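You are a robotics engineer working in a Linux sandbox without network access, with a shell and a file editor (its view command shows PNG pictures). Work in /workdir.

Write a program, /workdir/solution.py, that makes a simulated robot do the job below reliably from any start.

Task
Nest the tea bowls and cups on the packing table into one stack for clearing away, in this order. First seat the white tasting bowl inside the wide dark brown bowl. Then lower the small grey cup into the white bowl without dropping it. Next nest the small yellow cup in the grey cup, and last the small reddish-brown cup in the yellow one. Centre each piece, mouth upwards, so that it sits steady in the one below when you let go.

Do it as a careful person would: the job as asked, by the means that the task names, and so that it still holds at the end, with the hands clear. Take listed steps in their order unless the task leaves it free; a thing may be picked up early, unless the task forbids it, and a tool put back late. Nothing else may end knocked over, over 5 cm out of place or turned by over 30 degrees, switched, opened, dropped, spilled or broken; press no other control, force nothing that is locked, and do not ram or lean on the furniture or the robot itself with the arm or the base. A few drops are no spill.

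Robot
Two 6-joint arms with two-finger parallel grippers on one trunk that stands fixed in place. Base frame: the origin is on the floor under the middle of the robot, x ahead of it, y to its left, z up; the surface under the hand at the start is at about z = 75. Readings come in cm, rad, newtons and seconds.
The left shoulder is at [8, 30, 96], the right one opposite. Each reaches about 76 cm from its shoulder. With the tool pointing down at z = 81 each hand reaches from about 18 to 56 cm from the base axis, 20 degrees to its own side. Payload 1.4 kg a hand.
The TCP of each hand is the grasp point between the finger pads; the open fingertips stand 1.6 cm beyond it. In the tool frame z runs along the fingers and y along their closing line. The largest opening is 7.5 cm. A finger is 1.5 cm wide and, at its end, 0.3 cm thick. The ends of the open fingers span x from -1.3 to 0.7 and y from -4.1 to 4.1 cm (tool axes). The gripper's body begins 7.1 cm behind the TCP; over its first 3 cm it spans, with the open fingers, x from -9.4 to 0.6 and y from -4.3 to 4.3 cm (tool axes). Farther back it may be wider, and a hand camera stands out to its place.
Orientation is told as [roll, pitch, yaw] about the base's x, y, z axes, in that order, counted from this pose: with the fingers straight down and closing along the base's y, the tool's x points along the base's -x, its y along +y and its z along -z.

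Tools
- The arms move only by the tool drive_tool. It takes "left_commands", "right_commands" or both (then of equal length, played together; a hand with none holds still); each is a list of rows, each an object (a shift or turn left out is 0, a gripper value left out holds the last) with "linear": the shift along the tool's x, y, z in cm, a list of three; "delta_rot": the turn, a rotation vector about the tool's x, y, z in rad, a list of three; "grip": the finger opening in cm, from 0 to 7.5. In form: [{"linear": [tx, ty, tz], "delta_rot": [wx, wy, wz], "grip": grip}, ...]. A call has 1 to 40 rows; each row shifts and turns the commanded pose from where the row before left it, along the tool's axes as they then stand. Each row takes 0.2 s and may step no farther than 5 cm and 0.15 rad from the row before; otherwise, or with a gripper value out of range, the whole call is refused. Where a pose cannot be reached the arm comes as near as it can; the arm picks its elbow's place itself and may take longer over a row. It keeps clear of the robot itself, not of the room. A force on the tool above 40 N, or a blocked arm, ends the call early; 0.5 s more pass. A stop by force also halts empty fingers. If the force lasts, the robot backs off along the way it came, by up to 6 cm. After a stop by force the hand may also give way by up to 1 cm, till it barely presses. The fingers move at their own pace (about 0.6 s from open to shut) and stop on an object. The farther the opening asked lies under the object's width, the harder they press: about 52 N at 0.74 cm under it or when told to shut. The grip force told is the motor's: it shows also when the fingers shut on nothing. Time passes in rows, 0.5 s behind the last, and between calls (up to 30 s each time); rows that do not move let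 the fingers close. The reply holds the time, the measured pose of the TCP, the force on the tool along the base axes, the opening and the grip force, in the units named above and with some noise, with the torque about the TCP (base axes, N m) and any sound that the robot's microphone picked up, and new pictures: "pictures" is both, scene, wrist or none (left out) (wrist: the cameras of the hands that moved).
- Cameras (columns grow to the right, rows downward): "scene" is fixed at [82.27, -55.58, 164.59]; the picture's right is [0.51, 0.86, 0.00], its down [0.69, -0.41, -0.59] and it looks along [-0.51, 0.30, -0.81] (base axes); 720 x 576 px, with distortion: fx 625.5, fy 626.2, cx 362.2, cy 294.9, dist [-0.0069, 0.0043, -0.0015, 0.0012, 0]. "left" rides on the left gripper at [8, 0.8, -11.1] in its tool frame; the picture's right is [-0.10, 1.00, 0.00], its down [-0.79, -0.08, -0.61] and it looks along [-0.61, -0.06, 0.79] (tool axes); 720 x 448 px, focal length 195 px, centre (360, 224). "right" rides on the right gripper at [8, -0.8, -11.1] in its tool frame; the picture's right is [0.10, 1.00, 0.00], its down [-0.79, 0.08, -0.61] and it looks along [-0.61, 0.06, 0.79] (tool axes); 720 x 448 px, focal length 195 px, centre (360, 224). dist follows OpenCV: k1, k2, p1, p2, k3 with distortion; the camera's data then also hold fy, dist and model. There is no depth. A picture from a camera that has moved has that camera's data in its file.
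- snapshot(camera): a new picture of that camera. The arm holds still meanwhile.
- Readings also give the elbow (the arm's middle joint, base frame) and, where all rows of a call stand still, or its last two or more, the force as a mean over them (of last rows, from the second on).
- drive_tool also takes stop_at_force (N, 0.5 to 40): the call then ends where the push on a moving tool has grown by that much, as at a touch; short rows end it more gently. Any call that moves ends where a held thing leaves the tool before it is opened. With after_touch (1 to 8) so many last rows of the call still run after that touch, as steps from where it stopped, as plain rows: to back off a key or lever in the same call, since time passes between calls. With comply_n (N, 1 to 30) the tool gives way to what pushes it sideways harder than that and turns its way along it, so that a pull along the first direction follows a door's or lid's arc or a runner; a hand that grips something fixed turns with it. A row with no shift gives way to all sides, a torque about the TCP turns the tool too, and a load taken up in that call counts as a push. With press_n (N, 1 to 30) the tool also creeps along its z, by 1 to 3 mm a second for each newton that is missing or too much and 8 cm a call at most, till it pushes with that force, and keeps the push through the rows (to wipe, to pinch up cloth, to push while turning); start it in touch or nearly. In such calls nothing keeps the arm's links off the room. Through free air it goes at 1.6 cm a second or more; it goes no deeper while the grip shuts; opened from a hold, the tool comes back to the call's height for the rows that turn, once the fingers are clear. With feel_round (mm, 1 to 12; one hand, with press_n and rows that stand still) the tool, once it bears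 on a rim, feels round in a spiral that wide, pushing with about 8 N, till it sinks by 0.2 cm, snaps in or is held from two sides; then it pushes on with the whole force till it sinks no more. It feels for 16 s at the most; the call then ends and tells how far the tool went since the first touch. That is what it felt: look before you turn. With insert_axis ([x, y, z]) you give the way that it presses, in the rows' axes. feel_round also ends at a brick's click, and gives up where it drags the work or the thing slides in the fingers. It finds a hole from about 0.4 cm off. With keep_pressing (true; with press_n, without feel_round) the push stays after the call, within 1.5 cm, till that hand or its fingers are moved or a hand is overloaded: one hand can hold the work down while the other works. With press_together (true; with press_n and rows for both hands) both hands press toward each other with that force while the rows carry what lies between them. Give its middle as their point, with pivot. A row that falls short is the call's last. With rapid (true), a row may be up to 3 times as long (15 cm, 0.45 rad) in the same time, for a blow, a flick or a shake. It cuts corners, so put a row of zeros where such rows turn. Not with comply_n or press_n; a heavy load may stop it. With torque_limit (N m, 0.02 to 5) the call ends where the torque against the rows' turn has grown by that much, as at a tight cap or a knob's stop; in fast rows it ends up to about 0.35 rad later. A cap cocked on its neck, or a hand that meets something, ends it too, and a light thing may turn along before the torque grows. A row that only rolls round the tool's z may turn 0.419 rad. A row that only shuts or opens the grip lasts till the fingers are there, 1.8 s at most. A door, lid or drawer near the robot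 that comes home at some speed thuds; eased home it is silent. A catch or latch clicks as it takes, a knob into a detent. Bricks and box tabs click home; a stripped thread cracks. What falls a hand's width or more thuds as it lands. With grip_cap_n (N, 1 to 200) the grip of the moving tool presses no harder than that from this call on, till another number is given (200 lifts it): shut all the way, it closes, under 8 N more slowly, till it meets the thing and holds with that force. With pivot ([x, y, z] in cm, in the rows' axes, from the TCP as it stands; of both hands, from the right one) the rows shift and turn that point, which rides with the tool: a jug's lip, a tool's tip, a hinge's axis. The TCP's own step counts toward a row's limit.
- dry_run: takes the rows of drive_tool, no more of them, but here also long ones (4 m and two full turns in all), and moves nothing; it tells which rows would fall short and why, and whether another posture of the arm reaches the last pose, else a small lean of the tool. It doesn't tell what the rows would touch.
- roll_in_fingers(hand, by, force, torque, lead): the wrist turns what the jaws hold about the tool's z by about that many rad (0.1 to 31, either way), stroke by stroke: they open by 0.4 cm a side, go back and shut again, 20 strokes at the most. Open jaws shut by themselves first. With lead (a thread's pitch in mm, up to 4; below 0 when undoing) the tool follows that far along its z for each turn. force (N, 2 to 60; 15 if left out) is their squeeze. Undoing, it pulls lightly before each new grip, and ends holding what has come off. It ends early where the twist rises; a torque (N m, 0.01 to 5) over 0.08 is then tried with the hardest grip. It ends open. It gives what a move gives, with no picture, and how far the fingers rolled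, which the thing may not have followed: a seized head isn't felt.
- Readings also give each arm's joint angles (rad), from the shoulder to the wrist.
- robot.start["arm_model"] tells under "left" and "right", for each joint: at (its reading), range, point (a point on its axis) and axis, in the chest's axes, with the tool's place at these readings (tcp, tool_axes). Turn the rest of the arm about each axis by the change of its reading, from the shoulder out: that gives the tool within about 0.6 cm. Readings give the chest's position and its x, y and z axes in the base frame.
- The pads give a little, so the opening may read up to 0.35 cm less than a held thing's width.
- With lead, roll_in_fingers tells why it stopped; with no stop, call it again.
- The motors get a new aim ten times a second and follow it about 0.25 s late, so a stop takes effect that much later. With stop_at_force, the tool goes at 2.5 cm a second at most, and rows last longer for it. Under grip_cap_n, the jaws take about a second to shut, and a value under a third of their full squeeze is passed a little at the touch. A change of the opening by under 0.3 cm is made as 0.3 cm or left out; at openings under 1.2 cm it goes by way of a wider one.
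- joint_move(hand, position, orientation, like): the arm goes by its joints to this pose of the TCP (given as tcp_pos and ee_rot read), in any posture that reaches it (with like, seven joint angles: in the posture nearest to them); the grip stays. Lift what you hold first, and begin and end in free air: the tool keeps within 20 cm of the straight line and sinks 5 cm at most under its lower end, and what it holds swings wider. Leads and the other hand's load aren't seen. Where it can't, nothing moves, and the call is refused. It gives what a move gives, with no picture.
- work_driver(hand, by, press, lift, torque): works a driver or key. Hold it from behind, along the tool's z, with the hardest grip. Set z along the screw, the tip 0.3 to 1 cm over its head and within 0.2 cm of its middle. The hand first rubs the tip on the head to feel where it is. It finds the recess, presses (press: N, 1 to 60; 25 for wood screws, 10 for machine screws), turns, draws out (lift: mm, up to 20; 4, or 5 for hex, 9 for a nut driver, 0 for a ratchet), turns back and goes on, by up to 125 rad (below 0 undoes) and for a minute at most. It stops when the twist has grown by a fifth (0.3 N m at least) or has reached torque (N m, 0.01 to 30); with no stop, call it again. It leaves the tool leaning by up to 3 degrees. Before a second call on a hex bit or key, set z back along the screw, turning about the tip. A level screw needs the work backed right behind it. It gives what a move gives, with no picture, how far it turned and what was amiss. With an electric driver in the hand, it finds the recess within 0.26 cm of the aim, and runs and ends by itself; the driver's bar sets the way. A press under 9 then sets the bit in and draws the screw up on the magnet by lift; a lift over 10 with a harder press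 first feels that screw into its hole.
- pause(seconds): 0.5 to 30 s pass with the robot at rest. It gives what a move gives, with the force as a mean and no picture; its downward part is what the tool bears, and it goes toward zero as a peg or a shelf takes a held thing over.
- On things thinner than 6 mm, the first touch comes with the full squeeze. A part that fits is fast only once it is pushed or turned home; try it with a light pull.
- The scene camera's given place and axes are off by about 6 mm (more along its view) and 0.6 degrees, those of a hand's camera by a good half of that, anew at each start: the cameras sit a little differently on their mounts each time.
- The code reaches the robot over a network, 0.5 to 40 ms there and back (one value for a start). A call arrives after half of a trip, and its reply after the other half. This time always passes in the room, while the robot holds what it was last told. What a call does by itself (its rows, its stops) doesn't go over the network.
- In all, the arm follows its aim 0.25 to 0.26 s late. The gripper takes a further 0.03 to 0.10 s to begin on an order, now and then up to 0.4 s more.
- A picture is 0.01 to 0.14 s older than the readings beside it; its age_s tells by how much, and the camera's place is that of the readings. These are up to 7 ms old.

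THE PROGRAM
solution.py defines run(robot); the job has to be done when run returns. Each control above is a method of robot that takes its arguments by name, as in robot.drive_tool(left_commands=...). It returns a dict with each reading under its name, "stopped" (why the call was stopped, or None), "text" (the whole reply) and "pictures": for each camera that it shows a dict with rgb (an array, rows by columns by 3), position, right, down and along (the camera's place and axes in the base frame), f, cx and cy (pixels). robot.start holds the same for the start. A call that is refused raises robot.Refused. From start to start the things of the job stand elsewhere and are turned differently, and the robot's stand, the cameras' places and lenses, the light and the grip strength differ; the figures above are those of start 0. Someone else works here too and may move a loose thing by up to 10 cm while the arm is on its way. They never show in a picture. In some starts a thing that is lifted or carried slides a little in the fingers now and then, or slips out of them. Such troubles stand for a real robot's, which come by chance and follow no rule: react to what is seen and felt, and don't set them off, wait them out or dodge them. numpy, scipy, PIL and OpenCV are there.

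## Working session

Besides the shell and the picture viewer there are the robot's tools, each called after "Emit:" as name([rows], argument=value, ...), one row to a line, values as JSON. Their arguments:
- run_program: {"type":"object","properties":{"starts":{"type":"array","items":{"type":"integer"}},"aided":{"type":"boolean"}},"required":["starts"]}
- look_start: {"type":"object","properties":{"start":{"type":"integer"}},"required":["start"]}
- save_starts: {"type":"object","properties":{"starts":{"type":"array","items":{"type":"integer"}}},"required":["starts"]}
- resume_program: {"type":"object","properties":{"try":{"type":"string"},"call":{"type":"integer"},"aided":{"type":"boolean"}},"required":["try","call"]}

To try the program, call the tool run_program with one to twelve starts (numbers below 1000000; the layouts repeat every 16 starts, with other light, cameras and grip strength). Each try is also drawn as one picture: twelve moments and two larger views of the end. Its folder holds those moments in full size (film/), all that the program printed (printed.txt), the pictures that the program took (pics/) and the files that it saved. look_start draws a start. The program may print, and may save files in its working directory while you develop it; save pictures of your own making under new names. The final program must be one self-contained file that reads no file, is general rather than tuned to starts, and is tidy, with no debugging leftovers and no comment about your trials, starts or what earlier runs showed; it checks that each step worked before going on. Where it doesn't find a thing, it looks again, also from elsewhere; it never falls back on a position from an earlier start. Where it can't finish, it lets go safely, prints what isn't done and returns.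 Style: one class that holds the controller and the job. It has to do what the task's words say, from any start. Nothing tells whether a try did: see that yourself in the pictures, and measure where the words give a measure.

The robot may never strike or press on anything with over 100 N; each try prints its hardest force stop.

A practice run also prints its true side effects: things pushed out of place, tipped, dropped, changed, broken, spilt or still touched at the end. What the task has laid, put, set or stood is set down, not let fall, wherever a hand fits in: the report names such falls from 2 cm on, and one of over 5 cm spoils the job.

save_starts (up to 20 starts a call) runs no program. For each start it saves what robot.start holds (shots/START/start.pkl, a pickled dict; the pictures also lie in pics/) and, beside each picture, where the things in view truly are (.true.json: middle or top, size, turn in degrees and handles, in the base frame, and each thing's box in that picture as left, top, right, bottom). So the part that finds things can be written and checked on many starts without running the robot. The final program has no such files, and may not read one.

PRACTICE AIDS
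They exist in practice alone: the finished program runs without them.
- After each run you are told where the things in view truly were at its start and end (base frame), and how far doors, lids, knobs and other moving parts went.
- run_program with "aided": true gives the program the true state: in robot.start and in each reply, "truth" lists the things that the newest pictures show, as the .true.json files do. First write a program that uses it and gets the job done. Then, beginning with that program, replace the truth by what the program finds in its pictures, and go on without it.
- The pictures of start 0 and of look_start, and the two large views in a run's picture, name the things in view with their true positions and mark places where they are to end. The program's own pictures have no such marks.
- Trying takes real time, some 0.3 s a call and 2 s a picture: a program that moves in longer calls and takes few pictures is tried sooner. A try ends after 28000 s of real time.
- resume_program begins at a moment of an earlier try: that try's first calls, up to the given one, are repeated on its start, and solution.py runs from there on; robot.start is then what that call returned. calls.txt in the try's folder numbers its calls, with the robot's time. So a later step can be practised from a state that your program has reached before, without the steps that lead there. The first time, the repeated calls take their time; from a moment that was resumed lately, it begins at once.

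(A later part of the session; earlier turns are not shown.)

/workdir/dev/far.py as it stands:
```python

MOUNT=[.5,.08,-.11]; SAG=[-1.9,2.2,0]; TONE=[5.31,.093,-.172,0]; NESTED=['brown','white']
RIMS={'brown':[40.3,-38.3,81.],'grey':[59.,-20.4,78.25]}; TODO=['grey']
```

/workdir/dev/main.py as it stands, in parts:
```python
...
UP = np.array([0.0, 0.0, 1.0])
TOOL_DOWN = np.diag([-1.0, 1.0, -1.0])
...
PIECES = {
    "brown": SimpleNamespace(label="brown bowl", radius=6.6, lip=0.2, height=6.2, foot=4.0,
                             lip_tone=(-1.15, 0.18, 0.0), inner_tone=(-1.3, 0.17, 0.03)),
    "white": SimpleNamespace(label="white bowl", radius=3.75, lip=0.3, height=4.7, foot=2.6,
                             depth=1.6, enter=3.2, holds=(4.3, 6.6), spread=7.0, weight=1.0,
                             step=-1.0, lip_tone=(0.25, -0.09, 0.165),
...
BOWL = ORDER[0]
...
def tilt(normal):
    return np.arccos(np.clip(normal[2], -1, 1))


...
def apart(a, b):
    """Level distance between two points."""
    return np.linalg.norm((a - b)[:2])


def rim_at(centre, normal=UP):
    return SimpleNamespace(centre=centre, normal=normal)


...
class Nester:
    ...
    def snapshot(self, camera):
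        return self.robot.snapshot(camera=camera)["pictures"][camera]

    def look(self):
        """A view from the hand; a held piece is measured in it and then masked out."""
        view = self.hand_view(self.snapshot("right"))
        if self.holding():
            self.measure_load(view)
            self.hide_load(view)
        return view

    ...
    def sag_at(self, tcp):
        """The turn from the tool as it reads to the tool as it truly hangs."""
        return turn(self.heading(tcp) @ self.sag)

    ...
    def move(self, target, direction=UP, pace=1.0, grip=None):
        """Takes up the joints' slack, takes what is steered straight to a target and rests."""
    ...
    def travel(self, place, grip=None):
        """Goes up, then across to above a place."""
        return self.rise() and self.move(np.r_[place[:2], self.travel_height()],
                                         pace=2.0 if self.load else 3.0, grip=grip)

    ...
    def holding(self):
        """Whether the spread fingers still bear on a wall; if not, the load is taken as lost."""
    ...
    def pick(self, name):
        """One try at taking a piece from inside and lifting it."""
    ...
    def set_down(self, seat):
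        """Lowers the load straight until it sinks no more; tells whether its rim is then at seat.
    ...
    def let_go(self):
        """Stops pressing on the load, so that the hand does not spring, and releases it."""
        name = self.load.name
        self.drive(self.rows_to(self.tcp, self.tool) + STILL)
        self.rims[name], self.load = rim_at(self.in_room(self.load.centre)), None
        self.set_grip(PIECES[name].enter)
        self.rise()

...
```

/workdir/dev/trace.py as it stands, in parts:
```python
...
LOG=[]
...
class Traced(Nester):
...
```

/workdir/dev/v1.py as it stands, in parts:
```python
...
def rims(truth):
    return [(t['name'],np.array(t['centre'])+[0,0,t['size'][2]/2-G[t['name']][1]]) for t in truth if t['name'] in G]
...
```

```bash
cd /workdir; for r in 028_start58203 041_start1608 045_start750015; do echo $r; grep -B6 SLIDE runs/$r/trace.txt | grep -v TRUE | cut -c1-170 | head -14; done
cat > dev/far2.py <<'E'

def run(robot):
    st=dict(robot.start)
    r=robot.joint_move(hand='right',position=st['right_tcp_pos'],orientation=st['right_ee_rot'])
    aim=(np.array(st['right_tcp_pos']),Rotation.from_euler('xyz',st['right_ee_rot']).as_matrix()@TOOL_DOWN)
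    st.update({k:v for k,v in r.items() if k!='pictures'})
    st['pictures']={c:robot.snapshot(camera=c)['pictures'][c] for c in('scene','right')}
    robot.start=st
    s=Traced(robot); s.aim=aim
    s.mount=s.mount_told+np.array(MOUNT); s.sag=np.radians(SAG); s.sag_doubt=.012
    s.table_tones['right']=np.float32(TONE)
    s.nested=list(NESTED); s.homes={n:np.zeros(3) for n in NESTED[1:]}
    s.rims={n:rim_at(np.array(p)) for n,p in RIMS.items()}
    rng=np.random.default_rng(SEED)
    def tr():
        t=min((t for t in robot.snapshot(camera='right')['truth'] if t['name']=='tea cup'),key=lambda t:apart(np.array(t['centre']),s.tcp))
        return t['centre'],t['tilt']
    try:
        for k in range(COUNT):
            PIECES['grey'].depth=DEPTHS[k%len(DEPTHS)]
            s.homes.pop('grey',None); tries=0
            while not s.pick('grey'):
                tries+=1
                if tries>3: return
            home=s.homes['grey']; o0=s.opening; lean=np.degrees(tilt(-(s.sag_at(s.tcp)@s.tool)[:,2]))
            s.travel(s.rims[BOWL].centre); o1=s.opening; t1=tr(); s.look()
            if not s.holding(): print('LOST',o0,o1); return
            goal=np.r_[np.array(GOAL)+rng.normal(0,.4,2),home[2]]
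            s.travel(goal); s.look(); o2=s.opening
            s.move(goal+UP*2.5); ok=s.set_down(goal); s.let_go()
            print(k,'depth',PIECES['grey'].depth,'tries',tries,'lean %.0f'%lean,'op',o0,o1,o2,'tilt in hand',t1[1],'down',ok,tr())
    finally:
        open('trace.txt','w').write('\n'.join(LOG))
SEED=0; COUNT=10; DEPTHS=[1.1]; GOAL=[67.5,-17.7]
E
cat dev/main.py dev/trace.py dev/far.py dev/far2.py > solution.py
```

```text
028_start58203
  t=101.1 n=14 pt=[ 65.92 -17.19  87.82] lag=[-0.22  0.06 -1.15] lean=34 F=[ 4.4  0.5 -1.3] op=3.33
      move [0.   0.   9.55] err [-0.05  0.09 -0.08] tilt [-3.1 -0.6]
PLACE ('grey',)
  t=115.5 n=67 pt=[ 40.18 -38.23  87.85] lag=[-0.02  0.21 -0.36] lean=30 F=[ 3.1  0.3 -1.9] op=3.34
      move [-25.62 -21.21   0.08] err [-0.12  0.17 -0.05] tilt [ 0.4 -0.7]
   load grey [-0.6   0.02  0.29] d [-0.09 -0.09 -0.07] 7.6 !!SLIDE 
041_start1608
  t=191.6 n=13 pt=[ 47.55 -37.42  87.79] lag=[-0.48 -0.1  -0.58] lean=17 F=[ 4.4 -1.1 -1.3] op=3.84
      move [0.   0.   6.08] err [-0.29  0.01 -0.11] tilt [ 0.2 -0.2]
PLACE ('yellow',)
  t=193.3 n=6 pt=[ 47.67 -37.24  87.94] lag=[-0.51 -0.24  0.14] lean=17 F=[-5.   0.2 -0.9] op=3.86
      move [0.47 0.23 0.11] err [-0.35 -0.05  0.04] tilt [ 0.1 -0. ]
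   load yellow [-0.3   0.03  1.13] d [0.12 0.05 0.58] 7.5 !!SLIDE 
045_start750015
  t=178.2 n=15 pt=[ 42.96 -51.11  87.7 ] lag=[-0.35  0.32 -1.  ] lean=18 F=[ 1.   0.1 -2.2] op=3.13
      move [ 0.    0.   10.61] err [-0.11  0.18 -0.2 ] tilt [ 0.2 -0.1]
PLACE ('yellow',)
  t=181.7 n=15 pt=[ 42.28 -34.93  87.97] lag=[ 0.01 -0.07 -0.33] lean=18 F=[ 3.8 -1.6  0.4] op=3.15
      move [-0.85 16.19  0.2 ] err [ 0.16 -0.01  0.07] tilt [0.1 0.1]
   load yellow [-0.51  0.06  0.87] d [-0.74  0.06  0.07] 17.0 !!SLIDE 
```

Emit:
resume_program(try="053_start853771", call=40, aided=true)

```text
start 853771: the program ran to its end; ended at 742 s after 278 calls; force stops 0; side effects: none; picture: runs/056_start853771/film.png
truly, at the start (base frame, cm): tasting bowl middle [38.0, -7.1, 77.3], turned 113.0 degrees; slop bowl middle [40.1, -38.3, 78.1], turned 75.0 degrees; tea cup middle [58.8, -20.6, 76.7], turned 90.0 degrees; tea cup middle [46.4, -55.3, 76.7], turned -58.0 degrees; tea cup middle [55.2, -40.8, 76.7], turned -157.0 degrees; display turntable plug middle [37.0, 49.0, 85.0], turned 90.0 degrees; display turntable cord middle [40.6, 44.8, 76.6]; turntable plate middle [53.5, 37.0, 79.0], turned to -0.0 degrees (shut 0.0, open 360.0); tea cloth middle [41.9, 11.4, 75.1], its own corners [[48.0, -0.8, 75.1], [51.4, 20.6, 75.1], [36.4, 23.2, 75.1], [33.0, 1.8, 75.2]], 100% lying open; display turntable middle [54.8, 37.0, 76.7], turned 90.0 degrees; teapot lid middle [52.5, -17.0, 81.0], turned 122.0 degrees; teapot middle [51.9, -17.7, 77.8], turned 52.0 degrees; tea jar middle [56.7, -31.3, 78.3], turned 90.0 degrees; turntable key middle [63.0, 37.0, 77.5], slid to -0.0 (shut 0.0, open 0.2); worn gift box lid middle [60.7, 5.3, 82.0], turned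 92.0 degrees; cork stopper middle [64.1, -33.3, 81.6], turned 90.0 degrees
truly, at the end (base frame, cm): tasting bowl middle [40.1, -38.3, 77.9], turned 62.0 degrees; slop bowl middle [40.1, -38.3, 78.1], turned 75.0 degrees; tea cup middle [67.0, -17.5, 76.7], turned 75.0 degrees; tea cup middle [46.4, -55.3, 76.7], turned -58.0 degrees; tea cup middle [55.2, -40.8, 76.7], turned -157.0 degrees; clay teapot lid middle [66.9, -26.2, 80.7], turned 90.0 degrees; teapot lid middle [60.2, -10.9, 81.2], turned 162.0 degrees; clay teapot middle [65.9, -26.0, 77.7], turned -16.0 degrees; teapot middle [59.2, -11.0, 77.9], turned 3.0 degrees; teapot lid middle [52.5, -17.0, 81.0], turned 122.0 degrees; cork stopper middle [64.1, -33.3, 81.6], turned 90.0 degrees; teapot middle [51.9, -17.7, 77.8], turned 52.0 degrees; tea caddy middle [64.1, -33.3, 78.2], turned 90.0 degrees; tea jar middle [56.7, -31.3, 78.3], turned 90.0 degrees; bamboo coaster middle [81.0, -14.0, 75.3], turned 95.0 degrees; bamboo coaster middle [80.4, -23.5, 75.3], turned 91.0 degrees
truly, parts that move: turntable plate turns from 0 (shut) to 360 (open) degrees: -0 at the start, -0 to -0 on the way, -0 at the end; turntable key slides from 0 (shut) to 2 (open) mm: -0 at the start, -0 to -0 on the way, -0 at the end
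0 depth 1.1 tries 0 lean 35 op 3.33 3.55 3.88 tilt in hand 1 down True ([66.8, -18.1, 76.7], 0)
1 depth 1.1 tries 0 lean 35 op 3.64 3.72 3.79 tilt in hand 2 down True ([67.3, -17.7, 76.7], 0)
2 depth 1.1 tries 0 lean 36 op 3.54 3.64 3.71 tilt in hand 2 down True ([66.7, -17.5, 76.7], 0)
3 depth 1.1 tries 0 lean 34 op 3.54 3.6 3.67 tilt in hand 2 down True ([67.4, -17.3, 76.7], 0)
4 depth 1.1 tries 0 lean 36 op 3.49 3.59 3.64 tilt in hand 4 down True ([66.5, -18.2, 76.7], 0)
5 depth 1.1 tries 0 lean 35 op 3.6 3.67 3.74 tilt in hand 1 down True ([66.5, -17.7, 76.7], 0)
6 depth 1.1 tries 0 lean 34 op 3.54 3.6 3.67 tilt in hand 6 down True ([65.8, -17.8, 76.7], 0)
7 depth 1.1 tries 1 lean 32 op 3.6 3.66 3.72 tilt in hand 1 down True ([66.4, -17.9, 76.7], 0)
8 depth 1.1 tries 0 lean 35 op 3.59 3.66 3.72 tilt in hand 1 down False ([65.9, -18.0, 76.7], 0)
9 depth 1.1 tries 0 lean 33 op 3.76 3.81 3.88 tilt in hand 1 down True ([67.0, -17.5, 76.7], 0)
```

```bash
cd /workdir; cp dev/main.py solution.py; cmp solution.py runs/053_start941626/solution.py && echo same; ls runs | sed 's/.*start//' | sort -u | grep -E '^(111117|123008|234569|345670|456787|567892|678903|789018|135791|246812|357924|468139)$'
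```

```text
same
```

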